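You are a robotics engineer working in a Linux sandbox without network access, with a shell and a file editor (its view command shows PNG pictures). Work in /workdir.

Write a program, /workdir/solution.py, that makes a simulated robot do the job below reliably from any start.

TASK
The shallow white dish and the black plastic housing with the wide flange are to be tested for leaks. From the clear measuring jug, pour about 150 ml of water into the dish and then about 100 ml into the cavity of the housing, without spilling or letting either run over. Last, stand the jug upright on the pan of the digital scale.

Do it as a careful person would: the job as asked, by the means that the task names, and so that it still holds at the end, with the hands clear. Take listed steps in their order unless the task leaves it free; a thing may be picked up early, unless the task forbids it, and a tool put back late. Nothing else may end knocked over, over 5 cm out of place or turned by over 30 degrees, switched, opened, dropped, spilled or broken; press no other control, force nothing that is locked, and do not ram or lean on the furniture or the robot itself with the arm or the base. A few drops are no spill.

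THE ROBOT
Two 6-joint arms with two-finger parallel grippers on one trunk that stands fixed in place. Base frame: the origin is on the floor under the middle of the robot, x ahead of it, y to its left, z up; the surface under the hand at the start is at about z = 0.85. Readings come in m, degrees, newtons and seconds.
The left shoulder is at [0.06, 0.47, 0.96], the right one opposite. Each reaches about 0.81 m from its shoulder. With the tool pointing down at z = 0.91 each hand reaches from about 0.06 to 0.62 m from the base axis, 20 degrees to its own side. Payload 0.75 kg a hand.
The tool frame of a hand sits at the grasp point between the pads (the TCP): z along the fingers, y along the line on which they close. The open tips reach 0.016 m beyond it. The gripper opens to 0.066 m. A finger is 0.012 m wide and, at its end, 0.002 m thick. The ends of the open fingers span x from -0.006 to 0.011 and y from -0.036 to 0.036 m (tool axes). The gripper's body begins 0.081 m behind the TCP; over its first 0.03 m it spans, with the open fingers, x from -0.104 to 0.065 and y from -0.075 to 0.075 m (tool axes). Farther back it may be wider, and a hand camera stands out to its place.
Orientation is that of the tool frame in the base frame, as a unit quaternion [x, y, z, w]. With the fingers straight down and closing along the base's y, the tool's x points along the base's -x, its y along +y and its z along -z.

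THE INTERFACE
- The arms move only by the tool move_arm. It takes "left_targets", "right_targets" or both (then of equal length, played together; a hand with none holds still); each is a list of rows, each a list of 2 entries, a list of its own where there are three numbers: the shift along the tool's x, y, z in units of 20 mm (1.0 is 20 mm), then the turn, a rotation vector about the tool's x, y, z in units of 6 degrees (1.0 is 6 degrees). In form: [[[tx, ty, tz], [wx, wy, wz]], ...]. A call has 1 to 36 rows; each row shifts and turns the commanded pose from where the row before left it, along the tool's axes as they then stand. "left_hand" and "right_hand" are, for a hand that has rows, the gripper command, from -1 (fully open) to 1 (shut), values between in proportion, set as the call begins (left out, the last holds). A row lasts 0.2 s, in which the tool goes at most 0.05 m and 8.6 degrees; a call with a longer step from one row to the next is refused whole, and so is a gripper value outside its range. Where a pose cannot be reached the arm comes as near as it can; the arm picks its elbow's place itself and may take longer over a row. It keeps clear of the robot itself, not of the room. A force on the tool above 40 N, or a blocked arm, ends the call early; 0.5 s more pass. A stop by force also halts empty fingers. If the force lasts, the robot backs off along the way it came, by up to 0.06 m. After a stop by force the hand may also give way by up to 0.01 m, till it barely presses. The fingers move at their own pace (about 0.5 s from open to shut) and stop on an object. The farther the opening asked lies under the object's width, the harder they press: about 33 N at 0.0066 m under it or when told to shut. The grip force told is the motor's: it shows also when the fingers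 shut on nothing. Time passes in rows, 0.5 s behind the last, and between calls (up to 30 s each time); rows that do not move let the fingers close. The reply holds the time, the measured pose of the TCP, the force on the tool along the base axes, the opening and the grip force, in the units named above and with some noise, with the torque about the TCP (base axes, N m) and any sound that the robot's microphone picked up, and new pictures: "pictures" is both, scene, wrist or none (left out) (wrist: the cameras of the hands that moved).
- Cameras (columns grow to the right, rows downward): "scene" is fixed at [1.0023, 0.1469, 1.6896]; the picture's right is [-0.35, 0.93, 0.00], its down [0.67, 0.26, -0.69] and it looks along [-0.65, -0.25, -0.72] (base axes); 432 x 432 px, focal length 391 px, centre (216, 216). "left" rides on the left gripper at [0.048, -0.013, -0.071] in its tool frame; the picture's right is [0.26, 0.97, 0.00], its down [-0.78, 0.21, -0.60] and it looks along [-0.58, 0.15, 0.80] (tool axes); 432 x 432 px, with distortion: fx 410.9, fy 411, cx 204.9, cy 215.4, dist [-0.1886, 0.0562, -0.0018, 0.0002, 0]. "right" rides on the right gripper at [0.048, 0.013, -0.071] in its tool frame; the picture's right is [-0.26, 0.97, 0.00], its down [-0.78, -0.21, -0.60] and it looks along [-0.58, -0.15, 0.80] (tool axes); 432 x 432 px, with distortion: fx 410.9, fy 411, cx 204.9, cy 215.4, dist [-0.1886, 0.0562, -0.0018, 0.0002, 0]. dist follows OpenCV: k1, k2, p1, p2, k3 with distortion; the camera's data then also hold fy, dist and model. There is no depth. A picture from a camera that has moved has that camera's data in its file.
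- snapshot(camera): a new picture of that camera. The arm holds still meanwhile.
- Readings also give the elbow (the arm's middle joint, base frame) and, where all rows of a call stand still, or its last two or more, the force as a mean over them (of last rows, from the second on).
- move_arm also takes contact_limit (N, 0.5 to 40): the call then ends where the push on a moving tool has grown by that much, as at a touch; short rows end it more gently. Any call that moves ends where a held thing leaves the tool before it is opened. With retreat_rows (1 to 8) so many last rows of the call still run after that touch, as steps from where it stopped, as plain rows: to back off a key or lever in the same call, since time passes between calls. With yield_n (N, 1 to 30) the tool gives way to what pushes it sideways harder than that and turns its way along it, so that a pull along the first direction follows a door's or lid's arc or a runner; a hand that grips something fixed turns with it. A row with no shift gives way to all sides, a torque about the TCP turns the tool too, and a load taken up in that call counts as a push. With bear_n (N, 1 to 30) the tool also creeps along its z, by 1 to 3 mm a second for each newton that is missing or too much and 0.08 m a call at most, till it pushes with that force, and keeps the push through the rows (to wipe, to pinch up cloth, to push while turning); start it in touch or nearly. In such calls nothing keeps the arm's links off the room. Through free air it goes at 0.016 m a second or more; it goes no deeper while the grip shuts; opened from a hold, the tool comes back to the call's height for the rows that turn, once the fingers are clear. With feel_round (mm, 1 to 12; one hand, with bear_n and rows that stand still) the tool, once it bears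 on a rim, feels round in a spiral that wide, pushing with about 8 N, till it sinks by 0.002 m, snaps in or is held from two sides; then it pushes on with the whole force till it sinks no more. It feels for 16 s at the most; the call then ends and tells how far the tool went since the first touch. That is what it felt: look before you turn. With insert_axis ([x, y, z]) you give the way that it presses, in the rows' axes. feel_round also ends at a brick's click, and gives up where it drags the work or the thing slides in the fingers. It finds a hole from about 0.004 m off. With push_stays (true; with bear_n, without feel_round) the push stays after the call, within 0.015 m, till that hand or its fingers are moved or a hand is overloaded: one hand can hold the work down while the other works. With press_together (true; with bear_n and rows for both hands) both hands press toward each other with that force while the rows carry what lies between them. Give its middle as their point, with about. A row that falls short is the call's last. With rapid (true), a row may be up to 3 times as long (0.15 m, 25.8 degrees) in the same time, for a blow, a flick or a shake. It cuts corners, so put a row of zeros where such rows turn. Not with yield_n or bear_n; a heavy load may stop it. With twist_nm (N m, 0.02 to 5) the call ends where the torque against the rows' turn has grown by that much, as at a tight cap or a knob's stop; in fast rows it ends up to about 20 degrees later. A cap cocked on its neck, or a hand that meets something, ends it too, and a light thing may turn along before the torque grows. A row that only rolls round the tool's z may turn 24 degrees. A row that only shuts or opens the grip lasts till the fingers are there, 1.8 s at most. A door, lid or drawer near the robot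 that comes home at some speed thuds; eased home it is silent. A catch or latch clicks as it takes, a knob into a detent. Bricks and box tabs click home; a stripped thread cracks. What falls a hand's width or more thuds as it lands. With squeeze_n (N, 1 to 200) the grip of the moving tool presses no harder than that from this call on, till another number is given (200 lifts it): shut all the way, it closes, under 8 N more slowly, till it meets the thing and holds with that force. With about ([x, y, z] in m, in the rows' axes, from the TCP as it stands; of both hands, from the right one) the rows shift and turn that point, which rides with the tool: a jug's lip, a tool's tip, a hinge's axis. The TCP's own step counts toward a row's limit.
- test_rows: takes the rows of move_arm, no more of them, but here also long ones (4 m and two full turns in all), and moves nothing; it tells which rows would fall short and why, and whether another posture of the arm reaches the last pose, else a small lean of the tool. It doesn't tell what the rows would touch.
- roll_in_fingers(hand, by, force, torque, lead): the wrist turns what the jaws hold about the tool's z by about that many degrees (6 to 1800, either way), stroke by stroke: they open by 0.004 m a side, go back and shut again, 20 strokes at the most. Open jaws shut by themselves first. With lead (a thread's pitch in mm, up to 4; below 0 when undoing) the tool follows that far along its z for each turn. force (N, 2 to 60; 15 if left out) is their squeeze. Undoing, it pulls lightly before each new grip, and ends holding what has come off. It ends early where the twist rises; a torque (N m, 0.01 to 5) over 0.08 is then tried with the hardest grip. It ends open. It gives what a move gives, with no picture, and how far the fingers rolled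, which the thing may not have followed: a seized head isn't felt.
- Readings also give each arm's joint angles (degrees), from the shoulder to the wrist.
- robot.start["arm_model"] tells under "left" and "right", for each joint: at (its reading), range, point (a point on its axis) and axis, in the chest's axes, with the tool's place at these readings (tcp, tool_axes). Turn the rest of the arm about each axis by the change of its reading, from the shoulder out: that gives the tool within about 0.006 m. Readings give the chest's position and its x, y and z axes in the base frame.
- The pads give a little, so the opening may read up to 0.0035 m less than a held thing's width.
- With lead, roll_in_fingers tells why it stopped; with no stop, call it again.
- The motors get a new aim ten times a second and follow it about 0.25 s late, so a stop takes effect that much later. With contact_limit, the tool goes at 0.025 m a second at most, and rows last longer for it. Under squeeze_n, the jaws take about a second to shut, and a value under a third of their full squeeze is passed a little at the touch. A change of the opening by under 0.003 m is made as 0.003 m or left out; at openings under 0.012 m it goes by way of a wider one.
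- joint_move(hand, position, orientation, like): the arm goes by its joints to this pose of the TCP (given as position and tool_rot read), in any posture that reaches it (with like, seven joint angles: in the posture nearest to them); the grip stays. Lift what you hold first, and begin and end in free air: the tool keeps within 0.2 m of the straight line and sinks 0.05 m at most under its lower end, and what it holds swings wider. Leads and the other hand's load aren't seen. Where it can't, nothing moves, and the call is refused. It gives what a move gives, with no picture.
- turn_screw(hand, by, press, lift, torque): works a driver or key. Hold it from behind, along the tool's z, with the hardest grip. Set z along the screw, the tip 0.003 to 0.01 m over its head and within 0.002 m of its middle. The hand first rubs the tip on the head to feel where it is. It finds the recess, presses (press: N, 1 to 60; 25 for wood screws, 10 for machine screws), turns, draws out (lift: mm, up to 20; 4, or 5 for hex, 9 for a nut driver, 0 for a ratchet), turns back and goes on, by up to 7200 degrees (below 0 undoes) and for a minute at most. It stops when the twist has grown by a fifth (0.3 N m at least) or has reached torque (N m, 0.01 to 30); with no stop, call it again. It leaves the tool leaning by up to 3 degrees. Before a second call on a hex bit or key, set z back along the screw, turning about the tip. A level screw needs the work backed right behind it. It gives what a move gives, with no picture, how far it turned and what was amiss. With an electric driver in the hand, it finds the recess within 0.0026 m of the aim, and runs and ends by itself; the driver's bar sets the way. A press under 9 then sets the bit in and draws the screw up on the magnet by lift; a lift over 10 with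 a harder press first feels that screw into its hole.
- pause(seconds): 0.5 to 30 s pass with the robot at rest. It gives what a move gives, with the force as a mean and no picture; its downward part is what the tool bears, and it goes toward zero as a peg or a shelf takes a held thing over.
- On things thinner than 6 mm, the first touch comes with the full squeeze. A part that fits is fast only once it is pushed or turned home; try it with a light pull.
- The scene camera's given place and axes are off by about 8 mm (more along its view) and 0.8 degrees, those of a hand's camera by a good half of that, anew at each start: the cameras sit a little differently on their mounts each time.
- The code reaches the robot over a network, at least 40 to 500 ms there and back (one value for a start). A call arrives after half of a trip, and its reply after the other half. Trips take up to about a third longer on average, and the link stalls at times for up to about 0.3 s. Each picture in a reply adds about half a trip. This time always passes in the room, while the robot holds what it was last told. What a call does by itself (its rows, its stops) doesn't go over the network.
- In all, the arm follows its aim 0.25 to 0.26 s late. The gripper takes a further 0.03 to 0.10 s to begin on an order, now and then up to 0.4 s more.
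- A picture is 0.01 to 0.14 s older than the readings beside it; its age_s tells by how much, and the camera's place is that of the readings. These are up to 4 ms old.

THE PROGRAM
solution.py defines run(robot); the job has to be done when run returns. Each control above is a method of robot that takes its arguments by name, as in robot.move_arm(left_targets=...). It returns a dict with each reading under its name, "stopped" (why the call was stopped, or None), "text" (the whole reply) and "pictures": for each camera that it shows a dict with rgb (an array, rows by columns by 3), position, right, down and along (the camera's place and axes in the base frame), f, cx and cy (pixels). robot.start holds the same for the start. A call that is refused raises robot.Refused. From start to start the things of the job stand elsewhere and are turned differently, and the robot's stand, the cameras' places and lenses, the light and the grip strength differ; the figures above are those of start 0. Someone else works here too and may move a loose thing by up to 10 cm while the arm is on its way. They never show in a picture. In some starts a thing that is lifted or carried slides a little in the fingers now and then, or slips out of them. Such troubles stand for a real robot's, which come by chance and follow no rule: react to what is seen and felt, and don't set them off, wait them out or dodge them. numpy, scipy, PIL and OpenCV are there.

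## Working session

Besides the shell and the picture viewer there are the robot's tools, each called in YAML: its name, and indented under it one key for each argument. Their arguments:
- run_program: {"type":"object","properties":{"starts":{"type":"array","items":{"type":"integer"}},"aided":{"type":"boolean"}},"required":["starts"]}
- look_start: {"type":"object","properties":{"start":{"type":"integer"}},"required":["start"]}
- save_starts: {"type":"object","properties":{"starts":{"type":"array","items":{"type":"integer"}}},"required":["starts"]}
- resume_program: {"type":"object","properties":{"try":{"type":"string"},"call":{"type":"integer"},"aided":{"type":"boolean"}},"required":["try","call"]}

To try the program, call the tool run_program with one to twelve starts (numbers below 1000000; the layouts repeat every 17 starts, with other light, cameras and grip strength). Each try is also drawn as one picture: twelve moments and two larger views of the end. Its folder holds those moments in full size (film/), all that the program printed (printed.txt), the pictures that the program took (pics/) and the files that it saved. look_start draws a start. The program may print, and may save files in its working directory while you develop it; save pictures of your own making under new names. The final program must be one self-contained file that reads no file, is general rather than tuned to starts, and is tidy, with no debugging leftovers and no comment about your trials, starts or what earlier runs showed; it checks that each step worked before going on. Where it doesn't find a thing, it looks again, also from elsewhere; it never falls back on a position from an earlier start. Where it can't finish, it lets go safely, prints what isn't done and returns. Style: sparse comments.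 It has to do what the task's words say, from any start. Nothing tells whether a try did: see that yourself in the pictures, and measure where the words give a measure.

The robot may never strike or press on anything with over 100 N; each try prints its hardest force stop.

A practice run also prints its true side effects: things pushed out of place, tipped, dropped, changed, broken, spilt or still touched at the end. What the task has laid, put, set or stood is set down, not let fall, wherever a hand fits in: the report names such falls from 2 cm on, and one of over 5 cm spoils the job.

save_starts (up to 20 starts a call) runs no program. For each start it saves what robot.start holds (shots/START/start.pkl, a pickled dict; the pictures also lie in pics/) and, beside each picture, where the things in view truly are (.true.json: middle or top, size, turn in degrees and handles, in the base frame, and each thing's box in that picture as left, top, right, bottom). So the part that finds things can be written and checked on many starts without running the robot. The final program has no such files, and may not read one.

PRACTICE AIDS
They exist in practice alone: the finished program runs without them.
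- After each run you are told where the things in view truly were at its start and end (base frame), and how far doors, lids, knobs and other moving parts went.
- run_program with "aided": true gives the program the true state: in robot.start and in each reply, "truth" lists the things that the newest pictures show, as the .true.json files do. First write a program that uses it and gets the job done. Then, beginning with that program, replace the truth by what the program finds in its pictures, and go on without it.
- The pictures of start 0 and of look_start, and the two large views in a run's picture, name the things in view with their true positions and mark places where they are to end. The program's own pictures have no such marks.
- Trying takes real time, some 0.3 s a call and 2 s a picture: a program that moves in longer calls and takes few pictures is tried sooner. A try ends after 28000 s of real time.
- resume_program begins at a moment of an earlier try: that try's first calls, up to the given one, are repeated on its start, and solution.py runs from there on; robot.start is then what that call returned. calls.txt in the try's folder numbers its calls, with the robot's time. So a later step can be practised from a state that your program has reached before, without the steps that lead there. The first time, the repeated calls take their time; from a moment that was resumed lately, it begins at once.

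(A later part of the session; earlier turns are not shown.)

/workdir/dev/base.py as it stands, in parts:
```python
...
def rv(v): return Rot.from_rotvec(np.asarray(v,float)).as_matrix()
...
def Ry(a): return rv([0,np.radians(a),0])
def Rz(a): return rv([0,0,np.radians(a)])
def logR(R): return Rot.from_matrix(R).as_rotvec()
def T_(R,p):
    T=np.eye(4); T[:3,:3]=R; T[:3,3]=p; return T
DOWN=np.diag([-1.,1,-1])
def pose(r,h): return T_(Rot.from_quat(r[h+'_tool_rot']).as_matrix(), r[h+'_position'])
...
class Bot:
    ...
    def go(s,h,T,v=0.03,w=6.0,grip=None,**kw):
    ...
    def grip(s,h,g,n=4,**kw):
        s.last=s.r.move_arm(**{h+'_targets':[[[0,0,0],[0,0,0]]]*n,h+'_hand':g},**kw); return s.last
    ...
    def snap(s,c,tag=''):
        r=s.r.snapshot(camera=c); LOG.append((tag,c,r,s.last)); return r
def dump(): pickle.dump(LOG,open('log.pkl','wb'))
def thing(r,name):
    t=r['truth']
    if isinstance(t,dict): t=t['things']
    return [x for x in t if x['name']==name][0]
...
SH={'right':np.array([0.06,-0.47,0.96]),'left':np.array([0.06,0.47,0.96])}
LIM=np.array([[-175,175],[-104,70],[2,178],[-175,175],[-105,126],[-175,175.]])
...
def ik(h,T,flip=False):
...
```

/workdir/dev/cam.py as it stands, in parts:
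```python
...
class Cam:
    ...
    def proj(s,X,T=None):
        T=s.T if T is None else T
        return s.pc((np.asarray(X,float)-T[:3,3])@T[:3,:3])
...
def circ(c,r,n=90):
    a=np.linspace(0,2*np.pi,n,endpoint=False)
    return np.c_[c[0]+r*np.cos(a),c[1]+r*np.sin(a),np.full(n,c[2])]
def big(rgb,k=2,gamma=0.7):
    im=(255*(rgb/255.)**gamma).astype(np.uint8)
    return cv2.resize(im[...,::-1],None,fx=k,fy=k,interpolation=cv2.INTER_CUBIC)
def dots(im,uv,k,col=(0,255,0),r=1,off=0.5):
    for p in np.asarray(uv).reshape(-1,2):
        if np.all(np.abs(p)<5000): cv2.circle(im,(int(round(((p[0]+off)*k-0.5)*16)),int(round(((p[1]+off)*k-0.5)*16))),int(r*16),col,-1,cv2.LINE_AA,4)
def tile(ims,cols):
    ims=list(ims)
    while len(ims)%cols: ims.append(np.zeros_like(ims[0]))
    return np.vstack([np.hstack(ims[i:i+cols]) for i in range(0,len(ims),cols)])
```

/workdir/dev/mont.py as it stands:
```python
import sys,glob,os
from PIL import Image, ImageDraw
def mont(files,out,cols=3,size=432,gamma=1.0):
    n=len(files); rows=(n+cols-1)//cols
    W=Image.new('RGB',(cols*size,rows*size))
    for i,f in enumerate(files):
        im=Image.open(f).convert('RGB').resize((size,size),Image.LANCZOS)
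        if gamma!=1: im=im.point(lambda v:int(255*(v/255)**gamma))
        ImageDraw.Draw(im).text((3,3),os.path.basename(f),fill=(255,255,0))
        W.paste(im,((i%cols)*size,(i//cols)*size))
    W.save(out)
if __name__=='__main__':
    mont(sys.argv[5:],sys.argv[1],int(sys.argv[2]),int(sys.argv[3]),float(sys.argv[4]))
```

View /tmp/a.png

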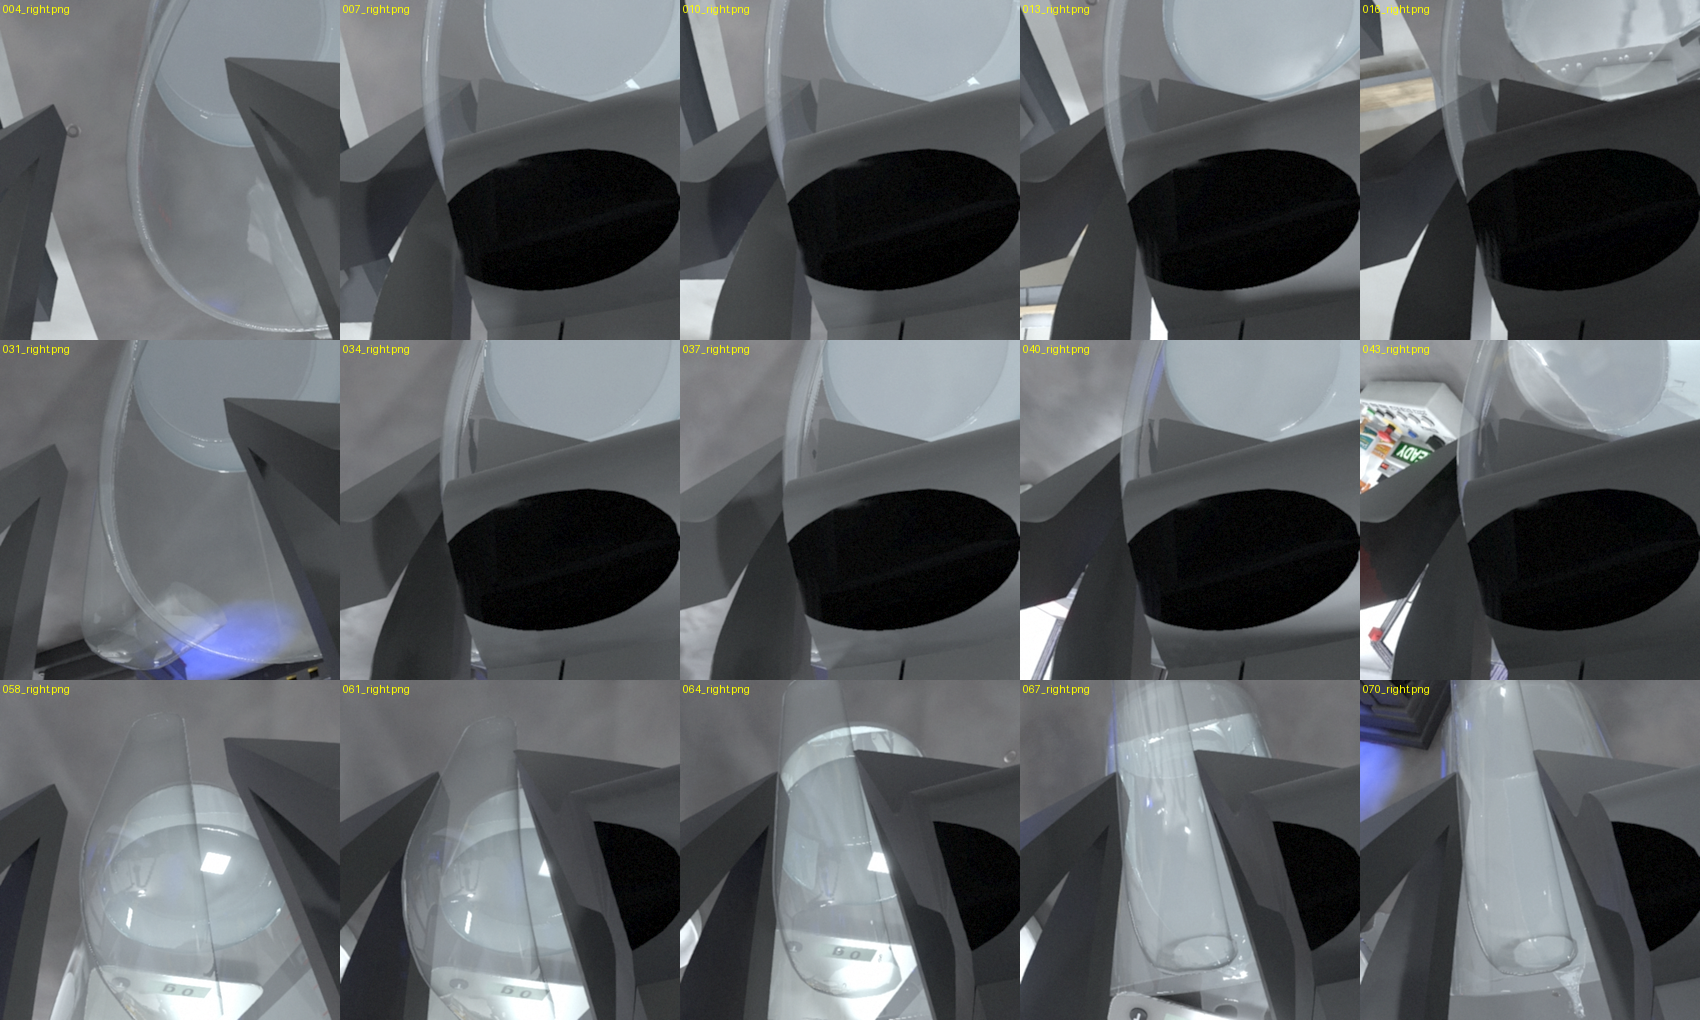

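```bash
cd /workdir/dev; cat > /tmp/o.py <<'EOF'
import sys; sys.path.insert(0,'/workdir/dev')
from cam import *
ims=[]
for s in [0,1,3,7,8,9,12,14,15]:
    d=pickle.load(open(f'/workdir/shots/{s}/start.pkl','rb')); cam=Cam(d['pictures']['scene'])
    res=0.0026
    ys=np.arange(0.7,-0.8,-res); xs=np.arange(0.95,-0.15,-res)
    Y,X=np.meshgrid(ys,xs); uv=cam.proj(np.stack([X,Y,np.full_like(X,0.85)],-1)).astype(np.float32)
    im=cv2.remap(big(cam.rgb,1,0.6),uv[...,0],uv[...,1],cv2.INTER_LINEAR)
    for x in np.arange(0,1,0.2): cv2.line(im,(0,int((0.95-x)/res)),(8,int((0.95-x)/res)),(0,255,0)); 
    for x in np.arange(0,1,0.1):
        for y in np.arange(-0.7,0.7,0.1): cv2.circle(im,(int((0.7-y)/res),int((0.95-x)/res)),1,(0,255,0) if abs(y)>.01 and abs(x-0.5)>.01 else (0,0,255),-1)
    cv2.putText(im,str(s),(5,20),0,0.7,(0,255,255),2)
    ims.append(im)
cv2.imwrite('/tmp/a.png',tile(ims,3))
EOF
python3 /tmp/o.py
```

```text
(no output)
```

View /tmp/a.png

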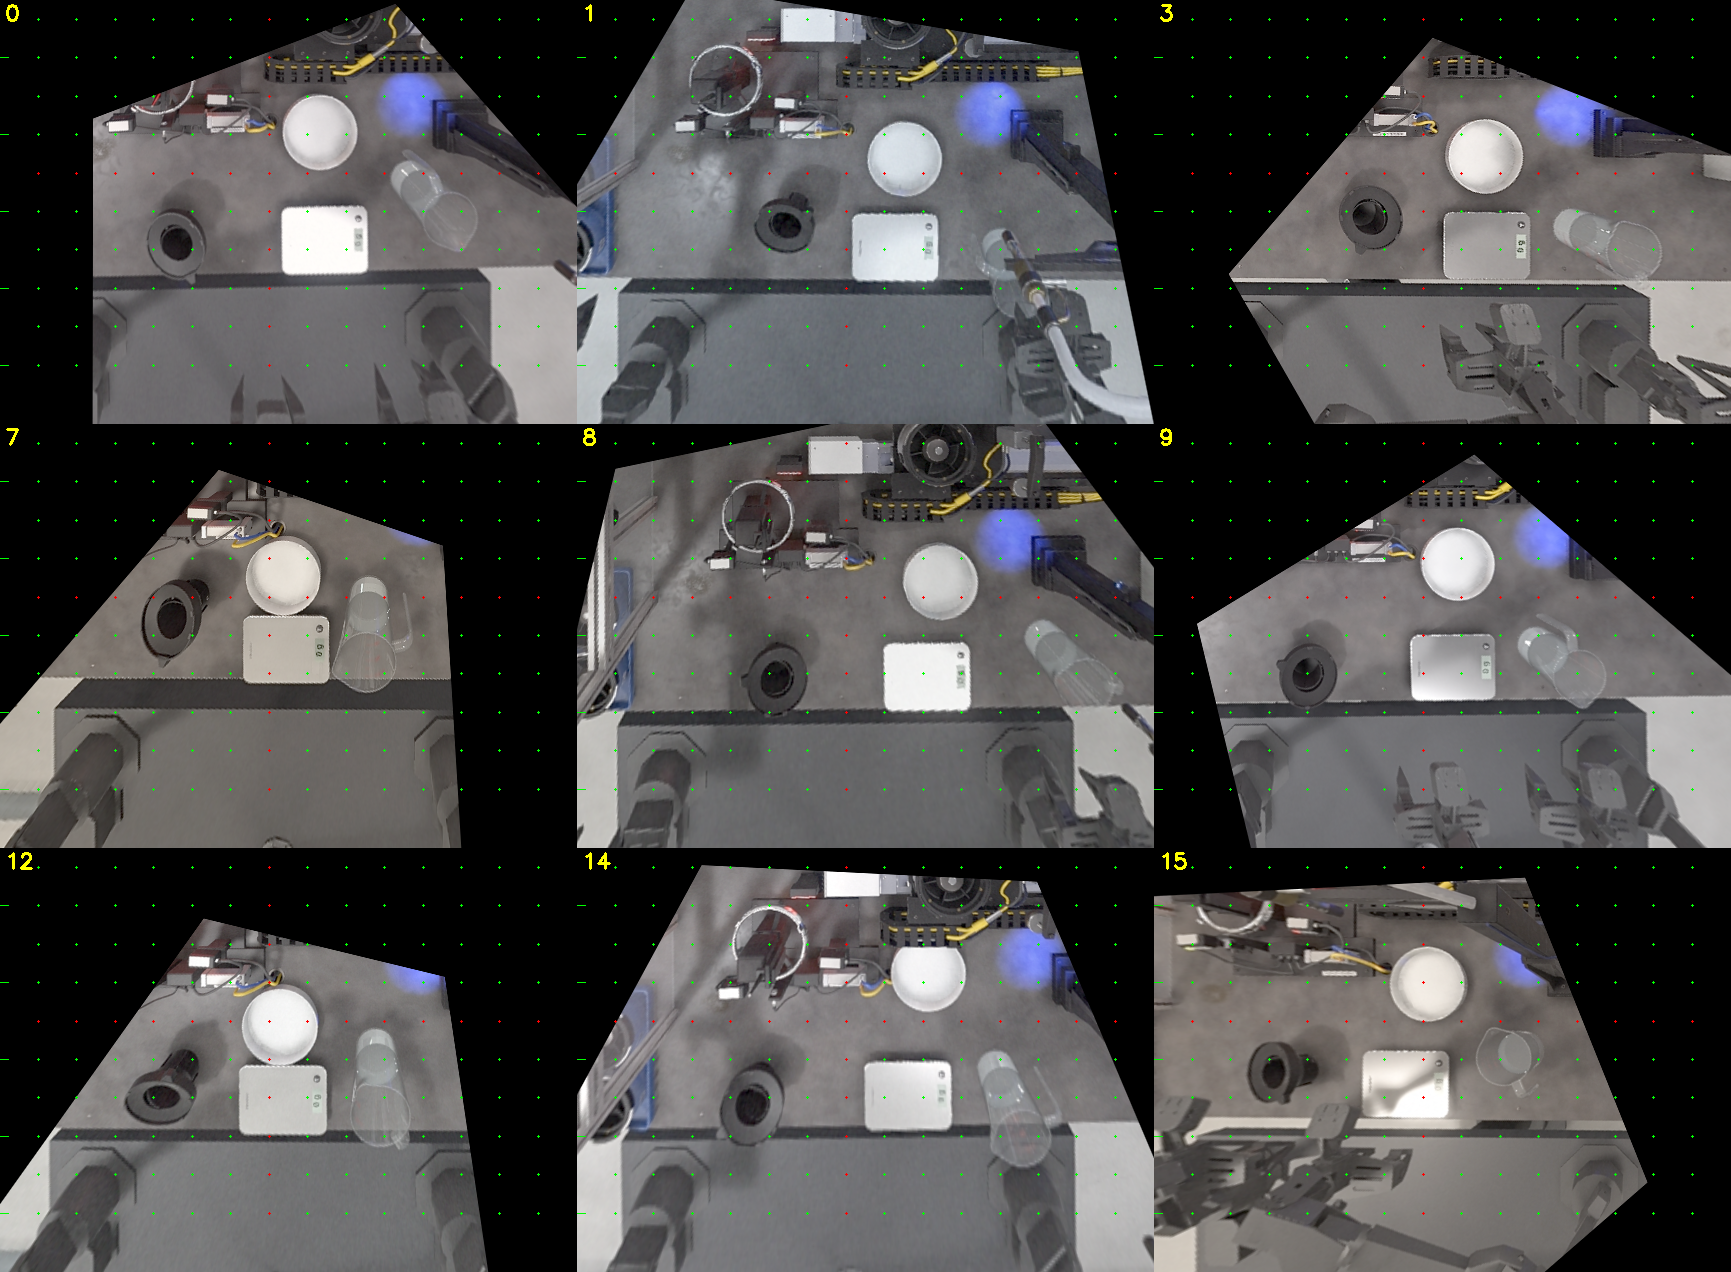

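```bash
cd /workdir/dev; cat >> base.py <<'EOF'
def jug_pose(r):
    t=thing(r,'measuring jug'); R=Rz(t['yaw']); c=np.array(t['centre']); c[2]=t['foot_top_z'][0]
    return T_(R,c+R@[-0.0165,0,0])
def rim_grasp(phi,depth,sgn=1,lean=0):
    r=0.059-depth*0.075
    R=Rz(phi)@Ry(4.3)@Rz(90*sgn)@Ry(lean)@DOWN
    return T_(R,Rz(phi)@[r,0,0.145-depth])
def tr(x,y,z): return T_(np.eye(3),[x,y,z])
def about(R,p): return T_(R,np.array(p)-R@np.array(p))
LIP=np.array([-0.071,0,0.144])
def pour_pose(lip,gam,th):
    R=Rz(gam+180)@Ry(-th)
    return T_(R,np.array(lip)-R@LIP)
def margin(h,T):
    w=T[:3,3]-L3*T[:3,2]-SH[h]; q=ik(h,T)
    if q is None: return -1-np.linalg.norm(w),None
    return min((0.6-np.linalg.norm(w))*500,np.min(q-LIM[:,0]),np.min(LIM[:,1]-q),abs(q[4])),q
EOF
cat > /tmp/t.py <<'EOF'
import sys; sys.path.insert(0,'/workdir/dev')
from base import *
def lipz(th,top): return max(top+0.03,0.872+0.012+0.145*np.cos(np.radians(th))-0.023*np.sin(np.radians(th)))
for h,dist,top in [('right',0.56,0.872),('right',0.62,0.872),('right',0.66,0.872),('right',0.67,0.95),('right',0.70,0.95),('left',0.33,0.95),('left',0.45,0.95),('left',0.55,0.95)]:
  print(h,dist)
  for phi in (34,56,79):
    for sgn in (1,-1):
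        G=rim_grasp(phi,0.035,sgn); s=''
        for g in range(-180,180,15):
            m=min(margin(h,pour_pose(np.r_[SH[h][:2]+[dist,0],lipz(th,top)],g,th)@G)[0] for th in (55,60,70,80,88))
            s+='%3d'%m if m>0 else '  .'
        print('  %3d %2d'%(phi,sgn),s)
print('        ',''.join('%3d'%(g/15) for g in range(-180,180,15)))
EOF
python3 /tmp/t.py
```

```text
right 0.56
   34  1   7 10  .  5 18 27 21  3  .  .  .  .  .  .  .  .  .  .  .  .  0  9 17 23
   34 -1   7 10 27 37 34 28 21  3  .  .  .  .  .  .  .  .  .  .  .  .  0  3  .  .
   56  1  11  2 12 33 40 34 24  9  .  .  .  .  .  .  .  .  .  .  .  .  .  7 18 27
   56 -1   4  9 25 40 40 34 24  9  .  .  .  .  .  .  .  .  .  .  .  .  .  7 14  .
   79  1  15  0 21 38 39 33 24  9  .  .  .  .  .  .  .  .  .  .  .  .  . 10 24 29
   79 -1   .  5 21 38 39 33 24  9  .  .  .  .  .  .  .  .  .  .  .  .  . 10 24 18
right 0.62
   34  1   4  .  1  .  6  0  .  .  .  .  .  .  .  .  .  .  .  .  .  .  .  .  .  .
   34 -1   4  8 10  9  6  0  .  .  .  .  .  .  .  .  .  .  .  .  .  .  .  .  .  .
   56  1  10  7  3 22 19 13  4  .  .  .  .  .  .  .  .  .  .  .  .  .  .  .  .  1
   56 -1   .  7 21 22 19 13  4  .  .  .  .  .  .  .  .  .  .  .  .  .  .  .  .  1
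   79  1  12  . 24 34 30 22 11  .  .  .  .  .  .  .  .  .  .  .  .  .  .  .  .  9
   79 -1   2  7 24 34 30 22 11  .  .  .  .  .  .  .  .  .  .  .  .  .  .  .  .  9
right 0.66
   34  1   .  .  .  .  .  .  .  .  .  .  .  .  .  .  .  .  .  .  .  .  .  .  .  .
   34 -1   .  .  .  .  .  .  .  .  .  .  .  .  .  .  .  .  .  .  .  .  .  .  .  .
   56  1   .  .  .  3  0  .  .  .  .  .  .  .  .  .  .  .  .  .  .  .  .  .  .  .
   56 -1   .  .  2  3  0  .  .  .  .  .  .  .  .  .  .  .  .  .  .  .  .  .  .  .
   79  1   1  . 14 15 11  3  .  .  .  .  .  .  .  .  .  .  .  .  .  .  .  .  .  .
   79 -1   1  6 14 15 11  3  .  .  .  .  .  .  .  .  .  .  .  .  .  .  .  .  .  .
right 0.67
   34  1   .  .  .  .  .  .  .  .  .  .  .  .  .  .  .  .  .  .  .  .  .  .  .  .
   34 -1   .  .  .  .  .  .  .  .  .  .  .  .  .  .  .  .  .  .  .  .  .  .  .  .
   56  1   .  .  .  .  .  .  .  .  .  .  .  .  .  .  .  .  .  .  .  .  .  .  .  .
   56 -1   .  .  .  .  .  .  .  .  .  .  .  .  .  .  .  .  .  .  .  .  .  .  .  .
   79  1   .  .  5  5  1  .  .  .  .  .  .  .  .  .  .  .  .  .  .  .  .  .  .  .
   79 -1   .  0  5  5  1  .  .  .  .  .  .  .  .  .  .  .  .  .  .  .  .  .  .  .
right 0.7
   34  1   .  .  .  .  .  .  .  .  .  .  .  .  .  .  .  .  .  .  .  .  .  .  .  .
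   34 -1   .  .  .  .  .  .  .  .  .  .  .  .  .  .  .  .  .  .  .  .  .  .  .  .
   56  1   .  .  .  .  .  .  .  .  .  .  .  .  .  .  .  .  .  .  .  .  .  .  .  .
   56 -1   .  .  .  .  .  .  .  .  .  .  .  .  .  .  .  .  .  .  .  .  .  .  .  .
   79  1   .  .  .  .  .  .  .  .  .  .  .  .  .  .  .  .  .  .  .  .  .  .  .  .
   79 -1   .  .  .  .  .  .  .  .  .  .  .  .  .  .  .  .  .  .  .  .  .  .  .  .
left 0.33
   34  1  12  6  . 14 27 27 15  4  .  .  .  .  .  .  .  .  .  4 15 25 37 49 43 31
   34 -1   . 10 30 37 41 27 15  4  .  .  .  .  .  .  .  .  .  0  0  0  0  .  .  .
   56  1  17  3 15 31 38 28 16  5  .  .  .  .  .  .  .  .  .  4 14 25 35 46 43 34
   56 -1   .  3 24 31 38 28 16  5  .  .  .  .  .  .  .  .  .  4 14 20 19 18 15 10
   79  1  20  . 20 27 33 27 16  6  .  .  .  .  .  .  .  .  .  4 14 24 34 44 43 34
   79 -1  14  . 20 27 33 27 16  6  .  .  .  .  .  .  .  .  .  4 14 24 34 35 32 26
left 0.45
   34  1   9 10  . 10 23 34 20  6  .  .  .  .  .  .  .  .  .  3 16 30 43 53 43 26
   34 -1   9 10 28 45 49 34 20  6  .  .  .  .  .  .  .  .  .  3 15 11  8  4  .  2
   56  1  12  5 15 37 50 35 21  7  .  .  .  .  .  .  .  .  .  3 16 28 41 50 46 30
   56 -1   .  6 25 41 50 35 21  7  .  .  .  .  .  .  .  .  .  3 16 28 29 24 17  7
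   79  1  16  . 21 38 49 35 21  7  .  .  .  .  .  .  .  .  .  3 15 28 40 49 46 31
   79 -1   6  3 21 38 49 35 21  7  .  .  .  .  .  .  .  .  .  3 15 28 40 43 36 25
left 0.55
   34  1   9  0  .  1 14 24 20  0  .  .  .  .  .  .  .  .  .  .  .  .  .  8 16 24
   34 -1   . 13 30 36 32 27 20  0  .  .  .  .  .  .  .  .  .  .  .  .  .  8  7  .
   56  1  12  8  7 28 42 38 22  7  .  .  .  .  .  .  .  .  .  .  .  .  .  6 18 28
   56 -1   3  8 25 43 46 38 22  7  .  .  .  .  .  .  .  .  .  .  .  .  .  6 18 13
   79  1  12  . 24 40 49 38 23  7  .  .  .  .  .  .  .  .  .  .  .  .  . 10 24 30
   79 -1   7  5 24 40 49 38 23  7  .  .  .  .  .  .  .  .  .  .  .  .  . 10 24 30
         -12-11-10 -9 -8 -7 -6 -5 -4 -3 -2 -1  0  1  2  3  4  5  6  7  8  9 10 11
```

```bash
cd /workdir/dev; cat > e4.py <<'EOF'
def run(robot):
    b=Bot(robot); h='right'
    def rep(tag,cams=('scene',)):
        for c in cams: r=b.snap(c,tag)
        t=thing(r,'measuring jug'); M=pose(b.last,h)
        print(tag,t['centre'],'yaw',t['yaw'],'tilt',t['tilt'],t['foot_top_z'],t['handles'][0],'tcp',M[:3,3],'err',np.round((M-b.cmd[h])[:3,3]*1000,1),'F',b.last[h+'_force'],b.last[h+'_grip_force'],b.last[h+'_gripper_width'])
    J=jug_pose(robot.start)
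    G=rim_grasp(-79,0.035,1)
    for sq in (200,14,8):
        T=J@G
        b.go(h,tr(0,0,0.10)@T,grip=-0.5); b.go(h,tr(0,0,-0.005)@T,v=0.015); rep('at')
        b.grip(h,1,8,squeeze_n=sq); rep('shut %d'%sq,('right','scene'))
        Jl=tr(0,0,0.06)@J
        b.go(h,Jl@G,v=0.006); rep('lifted')
        Jt=Jl@about(Ry(-55),[-0.02,0,0.07]); b.go(h,Jt@G,v=0.008,w=3); rep('tilt')
        b.last=robot.pause(seconds=10); rep('wait')
        b.go(h,Jl@G,v=0.008,w=3); rep('back')
        if sq==200:
            Jp=T_(Rz(-20)@J[:3,:3],[0.11,-0.05,0.90]); b.go(h,T_(Jp[:3,:3],[0.3,-0.2,0.92])@G,v=0.01,w=3); b.go(h,Jp@G,v=0.01,w=3); rep('over platform')
            for z in (0.86,0.85,0.84,0.835,0.83,0.825,0.82):
                Jp[2,3]=z; b.go(h,Jp@G,v=0.004); rep('z %.3f'%z)
            Jp[2,3]=0.92; b.go(h,Jp@G,v=0.006); b.go(h,T_(Jp[:3,:3],[0.3,-0.2,0.92])@G,v=0.01,w=3); b.go(h,Jl@G,v=0.01,w=3)
        b.go(h,J@G,v=0.005); rep('down')
        b.grip(h,-0.5,4); b.go(h,tr(0,0,0.10)@T,v=0.015); r=b.snap('scene'); J=jug_pose(r)
    dump()
EOF
cat base.py e4.py > ../solution.py
```

```text
(no output)
```

run_program:
  starts: [5]
  aided: true

```text
start 5: the program ran to its end; ended at 157 s after 77 calls; force stops 1, the hardest at 44 N; side effects: none; picture: runs/005_start5/film.png
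truly, at the start (base frame, m): measuring jug middle [0.364, -0.318, 0.922], turned -81.0 degrees; weighing dish middle [0.57, -0.125, 0.861], turned -17.0 degrees; plastic housing middle [0.37, 0.298, 0.9], turned -46.0 degrees; digital scale pan top [0.325, -0.029, 0.868], turned 0.0 degrees; digital scale tare button middle [0.38, -0.133, 0.869], slid to -0.0 (shut 0.0, open 0.002); digital scale middle [0.325, -0.047, 0.859], turned 0.0 degrees
truly, at the end (base frame, m): measuring jug middle [0.412, -0.344, 0.922], turned -68.0 degrees; weighing dish middle [0.57, -0.125, 0.861], turned -17.0 degrees; plastic housing middle [0.37, 0.298, 0.9], turned -46.0 degrees; digital scale pan top [0.325, -0.029, 0.868], turned 0.0 degrees; digital scale middle [0.325, -0.047, 0.859], turned 0.0 degrees; digital scale tare button middle [0.38, -0.133, 0.869], slid to -0.0 (shut 0.0, open 0.002); gauge button middle [0.54, -0.755, 0.915], slid to -0.0 (shut 0.0, open 0.004); left stake button middle [0.614, -0.74, 0.915], slid to -0.0 (shut 0.0, open 0.004)
truly, parts that move: digital scale tare button slides from 0 (shut) to 2 (open) mm: -0 at the start, -0 to -0 on the way, -0 at the end; last chain link turns from -4 (shut) to 46 (open) degrees: -0 at the start, -0 to -0 on the way, -0 at the end; twelfth chain link turns from -4 (shut) to 46 (open) degrees: -0 at the start, -0 to -0 on the way, -0 at the end; eleventh chain link turns from -4 (shut) to 46 (open) degrees: -0 at the start, -0 to -0 on the way, -0 at the end; gauge button slides from 0 (shut) to 4 (open) mm: -0 at the start, -0 to -0 on the way, -0 at the end; left stake button slides from 0 (shut) to 4 (open) mm: -0 at the start, -0 to -0 on the way, -0 at the end
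.0]]
stops so far: 1, the hardest at 44 N
stopped in row 8 (right hand): the force on the tool passed its limit at 44 N (the readings are from after the stop); the commanded pose is now the measured one
at [0.422, -0.337, 0.924] yaw -64.0 tilt 3 [0.846, 1.003] [0.458, -0.409, 0.928] tcp [ 0.4298 -0.3965  1.0053] err [ 64.4 -44.3  50.3] F [-8.0, -1.7, -2.9] 0.2 0.0493
shut 14 [0.413, -0.344, 0.922] yaw -68.0 tilt 0 [0.85, 0.995] [0.444, -0.418, 0.93] tcp [ 0.432  -0.396   1.0103] err [ 66.6 -43.8  55.3] F [-0.5, -1.4, 3.5] 19.7 0.0
lifted [0.412, -0.344, 0.922] yaw -68.0 tilt 0 [0.85, 0.995] [0.442, -0.419, 0.93] tcp [ 0.4264 -0.3965  1.0595] err [ 61.  -44.3  39.5] F [-1.2, 1.3, -9.5] 19.5 0.0
tilt [0.412, -0.344, 0.922] yaw -68.0 tilt 0 [0.85, 0.995] [0.442, -0.419, 0.93] tcp [ 0.4072 -0.3549  1.0822] err [ 61.2 -44.3  54.1] F [3.7, 0.4, 5.2] 19.7 0.0
wait [0.412, -0.344, 0.922] yaw -68.0 tilt 0 [0.85, 0.995] [0.442, -0.419, 0.93] tcp [ 0.4063 -0.3552  1.0804] err [ 60.3 -44.6  52.3] F [-0.4, -1.6, 2.1] 19.4 0.0
back [0.412, -0.344, 0.922] yaw -68.0 tilt 0 [0.85, 0.995] [0.442, -0.419, 0.93] tcp [ 0.4235 -0.3961  1.0708] err [ 58.1 -43.9  50.8] F [-14.4, -1.8, -9.2] 19.9 0.0
down [0.412, -0.344, 0.922] yaw -68.0 tilt 0 [0.85, 0.995] [0.442, -0.419, 0.93] tcp [ 0.4309 -0.3953  1.0182] err [ 65.5 -43.1  58.2] F [3.7, 0.4, 6.8] 20.0 0.0
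at [0.412, -0.344, 0.922] yaw -68.0 tilt 0 [0.85, 0.995] [0.442, -0.419, 0.93] tcp [ 0.4252 -0.403   1.0105] err [ 66.7 -43.6  55.5] F [2.7, -0.4, 7.4] 0.1 0.0496
shut 8 [0.412, -0.344, 0.922] yaw -68.0 tilt 0 [0.85, 0.995] [0.442, -0.419, 0.93] tcp [ 0.4244 -0.4019  1.0072] err [ 65.9 -42.5  52.2] F [-2.3, -0.6, 0.4] 6.1 0.0
lifted [0.412, -0.344, 0.922] yaw -68.0 tilt 0 [0.85, 0.995] [0.442, -0.419, 0.93] tcp [ 0.4193 -0.4029  1.0589] err [ 60.8 -43.5  38.9] F [-1.0, 1.4, -8.7] 5.8 0.0
tilt [0.412, -0.344, 0.922] yaw -68.0 tilt 0 [0.85, 0.995] [0.442, -0.419, 0.93] tcp [ 0.4026 -0.3612  1.0824] err [ 61.2 -44.3  54.3] F [2.3, 1.1, 5.6] 5.7 0.0
wait [0.412, -0.344, 0.922] yaw -68.0 tilt 0 [0.85, 0.995] [0.442, -0.419, 0.93] tcp [ 0.4013 -0.3608  1.0808] err [ 59.9 -43.9  52.7] F [-0.3, -2.1, 1.8] 6.2 0.0
back [0.412, -0.344, 0.922] yaw -68.0 tilt 0 [0.85, 0.995] [0.442, -0.419, 0.93] tcp [ 0.4173 -0.4031  1.0692] err [ 58.8 -43.7  49.2] F [-12.4, -2.6, -9.3] 5.9 0.0
down [0.412, -0.344, 0.922] yaw -68.0 tilt 0 [0.85, 0.995] [0.442, -0.419, 0.93] tcp [ 0.4247 -0.4026  1.0165] err [ 66.2 -43.2  56.5] F [3.0, 0.2, 7.0] 5.7 0.0
```

```bash
cd /workdir/dev; grep -v '^\(left\|right\|chest\)' ../runs/005_start5/printed.txt | head -22 | cut -c1-220; P=../runs/005_start5/pics;  python3 mont.py /tmp/a.png 4 432 0.7 $(ls $P/*scene.png | sed -n '3p;8p;11p;15p')
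```

```text
at [0.364, -0.318, 0.922] yaw -81.0 tilt 0 [0.85, 0.995] [0.376, -0.398, 0.93] tcp [ 0.3088 -0.3193  0.9616] err [0.4 1.7 6.6] F [2.2, -0.7, 7.1] 0.0 0.05
shut 200 [0.364, -0.305, 0.924] yaw -68.0 tilt 2 [0.849, 0.999] [0.393, -0.38, 0.931] tcp [ 0.3086 -0.3191  0.9599] err [0.2 1.9 4.9] F [1.1, -0.4, 6.0] 25.0 0.004
lifted [0.359, -0.309, 0.969] yaw -68.0 tilt 2 [0.895, 1.043] [0.388, -0.383, 0.976] tcp [ 0.3055 -0.3219  1.0082] err [ -2.9  -0.9 -11.8] F [-0.1, -0.4, -14.8] 25.5 0.004
tilt [0.352, -0.295, 0.984] yaw -57.0 tilt 42 [0.861, 1.107] [0.387, -0.344, 1.038] tcp [ 0.2984 -0.2775  1.0257] err [-2.9 -1.8 -2.4] F [-6.6, -14.8, -8.8] 25.2 0.0042
wait [0.353, -0.293, 0.985] yaw -57.0 tilt 41 [0.862, 1.108] [0.387, -0.342, 1.039] tcp [ 0.2989 -0.2757  1.0267] err [-2.4 -0.  -1.4] F [-2.4, -7.1, -4.7] 24.4 0.0042
back [0.359, -0.298, 0.972] yaw -65.0 tilt 13 [0.88, 1.063] [0.393, -0.37, 0.96] tcp [ 0.3083 -0.3208  1.0142] err [-0.1  0.2 -5.8] F [12.6, 8.7, 1.5] 25.2 0.0042
over platform [0.158, -0.093, 0.968] yaw -85.0 tilt 11 [0.878, 1.057] [0.165, -0.174, 0.961] tcp [ 0.1082 -0.0952  1.0127] err [ 54.6 -45.2   2.7] F [-0.1, -16.8, -12.1] 25.0 0.0042
z 0.860 [0.157, -0.09, 0.933] yaw -85.0 tilt 11 [0.843, 1.024] [0.165, -0.17, 0.925] tcp [ 0.1075 -0.0924  0.9788] err [ 53.9 -42.4   8.8] F [-1.0, 3.1, 2.1] 25.1 0.0042
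z 0.850 [0.157, -0.09, 0.922] yaw -85.0 tilt 11 [0.832, 1.013] [0.165, -0.17, 0.915] tcp [ 0.1078 -0.0925  0.9679] err [ 54.2 -42.5   7.9] F [-0.4, 4.0, 2.6] 25.0 0.0042
z 0.840 [0.157, -0.089, 0.914] yaw -85.0 tilt 11 [0.823, 1.004] [0.165, -0.169, 0.906] tcp [ 0.1076 -0.0923  0.9591] err [ 54.  -42.3   9.1] F [-0.7, 4.1, 2.0] 24.6 0.0042
z 0.835 [0.157, -0.089, 0.91] yaw -85.0 tilt 11 [0.82, 1.001] [0.165, -0.169, 0.902] tcp [ 0.1076 -0.0914  0.9552] err [ 54.  -41.4  10.2] F [-0.4, 5.0, 4.9] 25.3 0.0042
z 0.830 [0.156, -0.088, 0.909] yaw -85.0 tilt 10 [0.821, 0.998] [0.163, -0.168, 0.902] tcp [ 0.1058 -0.0902  0.9531] err [ 52.2 -40.2  13.1] F [-2.6, 5.4, 9.7] 25.0 0.0042
z 0.825 [0.155, -0.087, 0.908] yaw -85.0 tilt 9 [0.821, 0.995] [0.162, -0.167, 0.903] tcp [ 0.1049 -0.0883  0.9518] err [ 51.3 -38.3  16.8] F [-3.3, 7.1, 12.3] 24.7 0.004
z 0.820 [0.154, -0.085, 0.908] yaw -85.0 tilt 8 [0.823, 0.992] [0.161, -0.165, 0.904] tcp [ 0.1037 -0.0864  0.9498] err [ 50.1 -36.4  19.8] F [-4.1, 9.5, 14.9] 25.0 0.004
down [0.419, -0.34, 0.926] yaw -65.0 tilt 7 [0.842, 1.01] [0.453, -0.414, 0.924] tcp [ 0.3648 -0.36    0.9713] err [ 56.4 -39.   11.3] F [1.9, 1.8, 11.5] 24.3 0.004
STOP time_s: 78.1
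stops so far: 1, the hardest at 44 N
stopped in row 8 (right hand): the force on the tool passed its limit at 44 N (the readings are from after the stop); the commanded pose is now the measured one
at [0.422, -0.337, 0.924] yaw -64.0 tilt 3 [0.846, 1.003] [0.458, -0.409, 0.928] tcp [ 0.4298 -0.3965  1.0053] err [ 64.4 -44.3  50.3] F [-8.0, -1.7, -2.9] 0.2 0.0493
shut 14 [0.413, -0.344, 0.922] yaw -68.0 tilt 0 [0.85, 0.995] [0.444, -0.418, 0.93] tcp [ 0.432  -0.396   1.0103] err [ 66.6 -43.8  55.3] F [-0.5, -1.4, 3.5] 19.7 0.0
lifted [0.412, -0.344, 0.922] yaw -68.0 tilt 0 [0.85, 0.995] [0.442, -0.419, 0.93] tcp [ 0.4264 -0.3965  1.0595] err [ 61.  -44.3  39.5] F [-1.2, 1.3, -9.5] 19.5 0.0
tilt [0.412, -0.344, 0.922] yaw -68.0 tilt 0 [0.85, 0.995] [0.442, -0.419, 0.93] tcp [ 0.4072 -0.3549  1.0822] err [ 61.2 -44.3  54.1] F [3.7, 0.4, 5.2] 19.7 0.0
```

View /tmp/a.png

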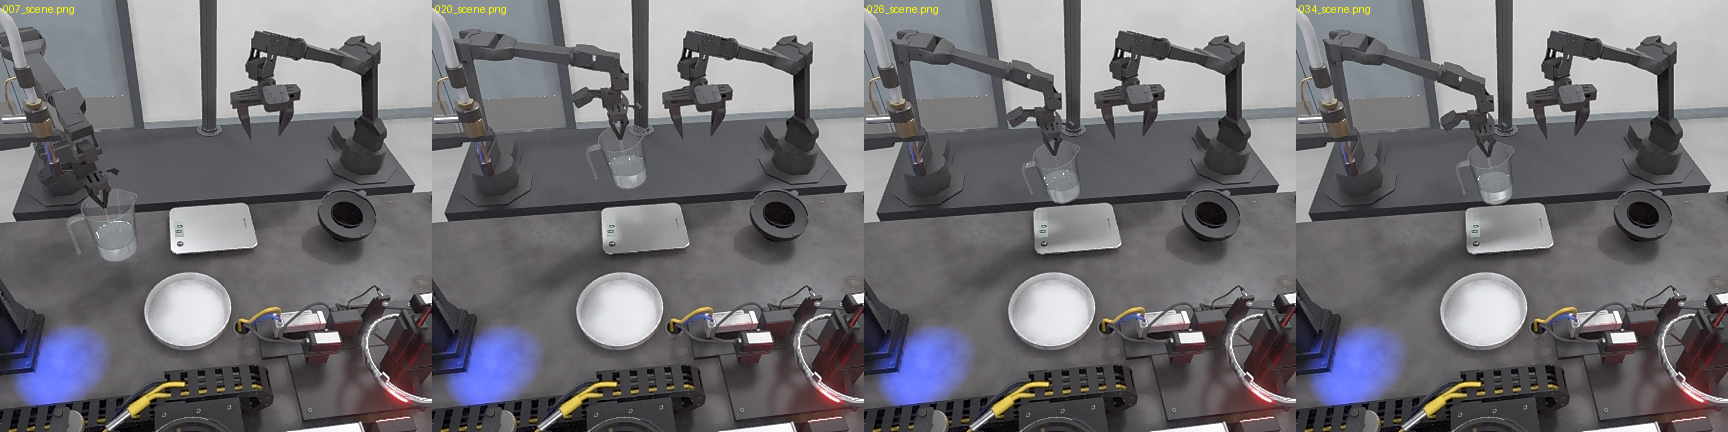

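```bash
cd /workdir/dev; grep -n "over platform" -B3 ../runs/005_start5/printed.txt | head -5 | cut -c1-100; sed -n 16,24p ../runs/005_start5/calls.txt; P=../runs/003_start9/pics; python3 - <<'EOF'
from cam import *
L=pickle.load(open('/workdir/runs/003_start9/log.pkl','rb'))
D={t:Cam(r['pictures'][c]) for t,c,r,_ in L}
def st(rgb,box,k):
    x0,y0,x1,y1=box; g=rgb[y0:y1,x0:x1].astype(float); lo,hi=np.percentile(g,[3,99.3]); g=np.clip((g-lo)/(hi-lo),0,1)*255
    return cv2.resize(g.astype(np.uint8)[...,::-1],None,fx=k,fy=k,interpolation=cv2.INTER_CUBIC)
cv2.imwrite('/tmp/a.png',np.hstack([st(D['r2'].rgb,(110,90,380,380),3),st(D['l2'].rgb,(60,70,350,360),3)]))
EOF
```

```text
4-tilt [0.352, -0.295, 0.984] yaw -57.0 tilt 42 [0.861, 1.107] [0.387, -0.344, 1.038] tcp [ 0.2984 -
5-wait [0.353, -0.293, 0.985] yaw -57.0 tilt 41 [0.862, 1.108] [0.387, -0.342, 1.039] tcp [ 0.2989 -
6-back [0.359, -0.298, 0.972] yaw -65.0 tilt 13 [0.88, 1.063] [0.393, -0.37, 0.96] tcp [ 0.3083 -0.3
7:over platform [0.158, -0.093, 0.968] yaw -85.0 tilt 11 [0.878, 1.057] [0.165, -0.174, 0.961] tcp [
16 40.9 s move_arm
17 41.1 s snapshot
18 44.1 s move_arm
19 44.3 s snapshot
20 45.7 s move_arm
21 46.0 s snapshot
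22 47.4 s move_arm
23 47.6 s snapshot
24 48.8 s move_arm
```

View /tmp/a.png

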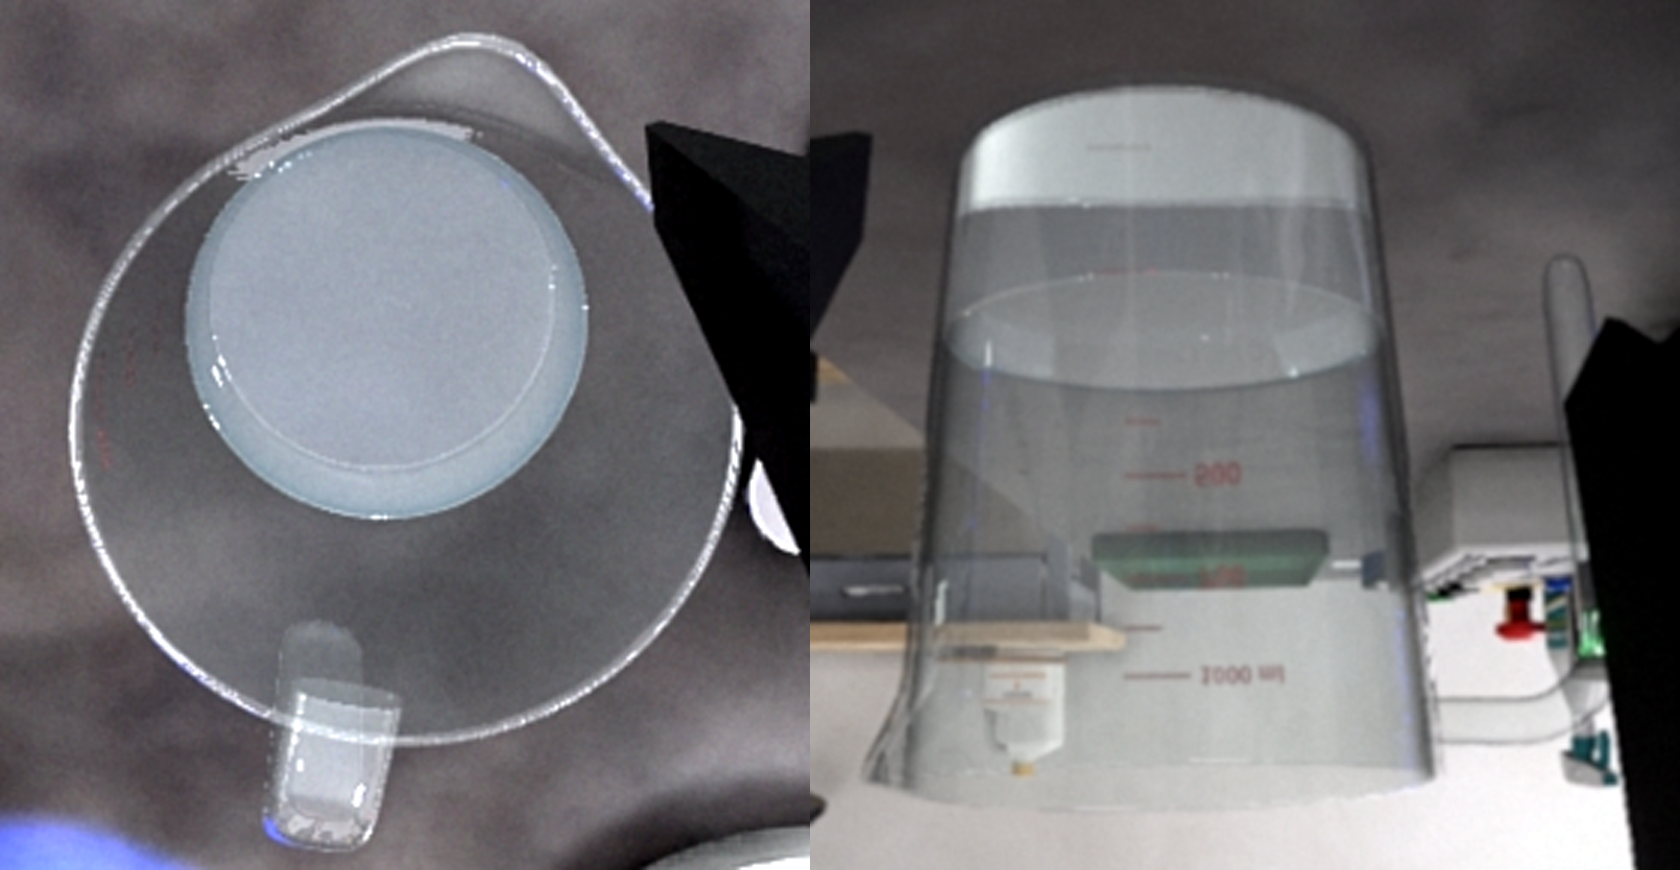

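```bash
cd /workdir/dev; cat > calj.py <<'EOF'
from cam import *
from scipy.optimize import least_squares
from scipy.ndimage import map_coordinates, gaussian_filter1d
L=pickle.load(open('/workdir/runs/003_start9/log.pkl','rb'))
D={t:Cam(r['pictures'][c]) for t,c,r,_ in L}
# params: Rr, A, sig, r0, k, h
def curves(p):
    Rr,A,sig,r0,k,h,dz,rb=p
    a=np.linspace(-np.pi,np.pi,120,endpoint=False)
    g=np.exp(-(a/sig)**2); r=Rr+A*g
    rim=np.c_[-r*np.cos(a),-r*np.sin(a),0.1442+dz*g]
    return [rim,circ([0,0,h],r0+k*(h-0.003),80),circ([0,0,0.003],rb,80)]
def search(cam,T,P,kind,R):
    uv=cam.proj(P@T[:3,:3].T+T[:3,3],np.eye(4)); t=np.roll(uv,-1,0)-np.roll(uv,1,0); t/=np.linalg.norm(t,axis=1)[:,None]
    n=np.c_[t[:,1],-t[:,0]]
    if np.mean(np.sum(n*(uv-uv.mean(0)),1))<0: n=-n
    s=np.arange(-R-5,R+5.01,0.25)
    X=uv[:,None,None]+s[None,:,None,None]*n[:,None,None]+np.arange(-2,3)[None,None,:,None]*t[:,None,None]
    g=map_coordinates(cam.rgb.mean(2),[X[...,1],X[...,0]],order=1,mode='nearest').mean(2)
    if kind=='ridge':
        g=gaussian_filter1d(g,4,axis=1); r=np.minimum(g-np.roll(g,14,1),g-np.roll(g,-14,1))
    else:
        r=-gaussian_filter1d(g,4,axis=1,order=1)*10
        if kind=='any': r=np.abs(r)
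    r=np.minimum(r,25+0.05*r)[:,20:-20]; s=s[20:-20]; i=np.argmax(r*np.exp(-0.3*(s/R)**2),1)
    return uv+s[i][:,None]*n,n,np.clip(r[np.arange(len(i)),i]/6,0,1)
def mv(T,x): return T_(rv(x[:3])@T[:3,:3],T[:3,3]+x[3:6])
J=T_(Rz(6),[0.371,-0.294,0.85])
p=np.array([0.059,0.016,0.3,0.047,0.075,0.047,0,0.047])
names=['r1','r2','r3','r4','r5','l2']
Ts={n:np.linalg.inv(D[n].T)@J for n in names}
kinds=['ridge','step','step']
for n in names:
    best=(-1,None)
    for dx in np.arange(-0.024,0.0241,0.003):
        for dy in np.arange(-0.024,0.0241,0.003):
            T=mv(Ts[n],np.r_[-dy/0.25,dx/0.25,0,dx,dy,0]); sc=sum(search(D[n],T,P[::2],k,3)[2].mean()*w for P,k,w in zip(curves(p),kinds,(1.5,1,.5)))
            if sc>best[0]: best=(sc,T,dx,dy)
    Ts[n]=best[1]; print(n,best[0],best[2:])
for it,R in enumerate((8,6,6,4,4,3,3,2,2)):
    obs={n:[search(D[n],Ts[n],P,k if j==0 or n in('r1','r2') else 'any',R) for j,(P,k) in enumerate(zip(curves(p),kinds))] for n in names}
    def res(x):
        q=p+x[:8]; out=[x[:8]/np.array([1e-5,1,10,1,1e-3,1,1,1])*(1 if it>1 else 1e4)]
        for i,n in enumerate(names):
            T=mv(Ts[n],x[8+6*i:14+6*i])
            for j,(P,(uv,nn,w)) in enumerate(zip(curves(q),obs[n])):
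                if j==0 and n in('r5','l2'): w=w*0.5
                out.append(w*np.sum((D[n].proj(P@T[:3,:3].T+T[:3,3],np.eye(4))-uv)*nn,1))
        return np.concatenate(out)
    s=least_squares(res,np.zeros(8+6*len(names)),loss='cauchy',f_scale=R/4,x_scale='jac')
    p=p+s.x[:8]
    for i,n in enumerate(names): Ts[n]=mv(Ts[n],s.x[8+6*i:14+6*i])
    print(R,np.round(p,5),np.median(np.abs(s.fun)))
ims=[]
for n in names:
    im=big(D[n].rgb,2)
    for P,c in zip(curves(p),[(0,255,0),(0,255,255),(255,0,255)]): dots(im,D[n].proj(P@Ts[n][:3,:3].T+Ts[n][:3,3],np.eye(4)),2,c,0.8)
    ims.append(im[130:790,170:770]); W=D[n].T@Ts[n]; print(n,W[:3,3],np.degrees(logR(W[:3,:3])))
cv2.imwrite('/tmp/a.png',tile(ims,3)); pickle.dump((Ts,p),open('calj.pkl','wb'))
EOF
python3 calj.py
```

```text
r1 1.5907618704721298 (np.float64(0.023999999999999987), np.float64(0.0059999999999999915))
r2 1.654318962207108 (np.float64(0.023999999999999987), np.float64(0.0029999999999999923))
r3 1.5050915195964332 (np.float64(0.0059999999999999915), np.float64(0.020999999999999984))
r4 1.6530264199512388 (np.float64(-0.003000000000000006), np.float64(0.014999999999999993))
r5 1.655841241470037 (np.float64(-0.024), np.float64(0.01199999999999999))
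l2 1.3901327780545363 (np.float64(-6.938893903907228e-18), np.float64(0.01199999999999999))
8 [0.059  0.016  0.3002 0.0483 0.075  0.0449 0.     0.0471] 0.9608364264137481
6 [ 0.059   0.016   0.3004  0.049   0.075   0.0432 -0.      0.0484] 0.6552678314904297
6 [ 0.059   0.0141  0.3515  0.0495  0.075   0.0414 -0.0036  0.0499] 0.5973101352327724
4 [ 0.059   0.0121  0.3236  0.0494  0.075   0.0412 -0.0003  0.0506] 0.3586386547315497
4 [0.059  0.0115 0.3079 0.0493 0.075  0.0412 0.001  0.051 ] 0.3776998518362544
3 [0.059  0.0115 0.3045 0.0493 0.075  0.041  0.0008 0.0512] 0.29504126887237475
3 [0.059  0.0116 0.3065 0.0494 0.075  0.0407 0.0004 0.0514] 0.2909587809168138
2 [ 0.059   0.0116  0.3067  0.0495  0.075   0.0405 -0.0003  0.0515] 0.2335470700411346
2 [0.059  0.0117 0.3067 0.0495 0.075  0.0404 0.0001 0.0516] 0.24335285663402223
r1 [ 0.3714 -0.2595  0.8402] [5.2622 0.6237 6.4882]
r2 [ 0.371  -0.2611  0.8404] [5.5854 0.8808 6.9594]
r3 [ 0.3835 -0.2586  0.8551] [ 4.7237 -1.1851  9.2021]
r4 [ 0.375  -0.2602  0.8549] [ 4.1563 -1.0567 10.7175]
r5 [ 0.3892 -0.2801  0.8659] [  7.4954   1.3754 -46.4118]
l2 [ 0.3718 -0.2885  0.8686] [ -0.8966   0.9327 -70.3807]
```

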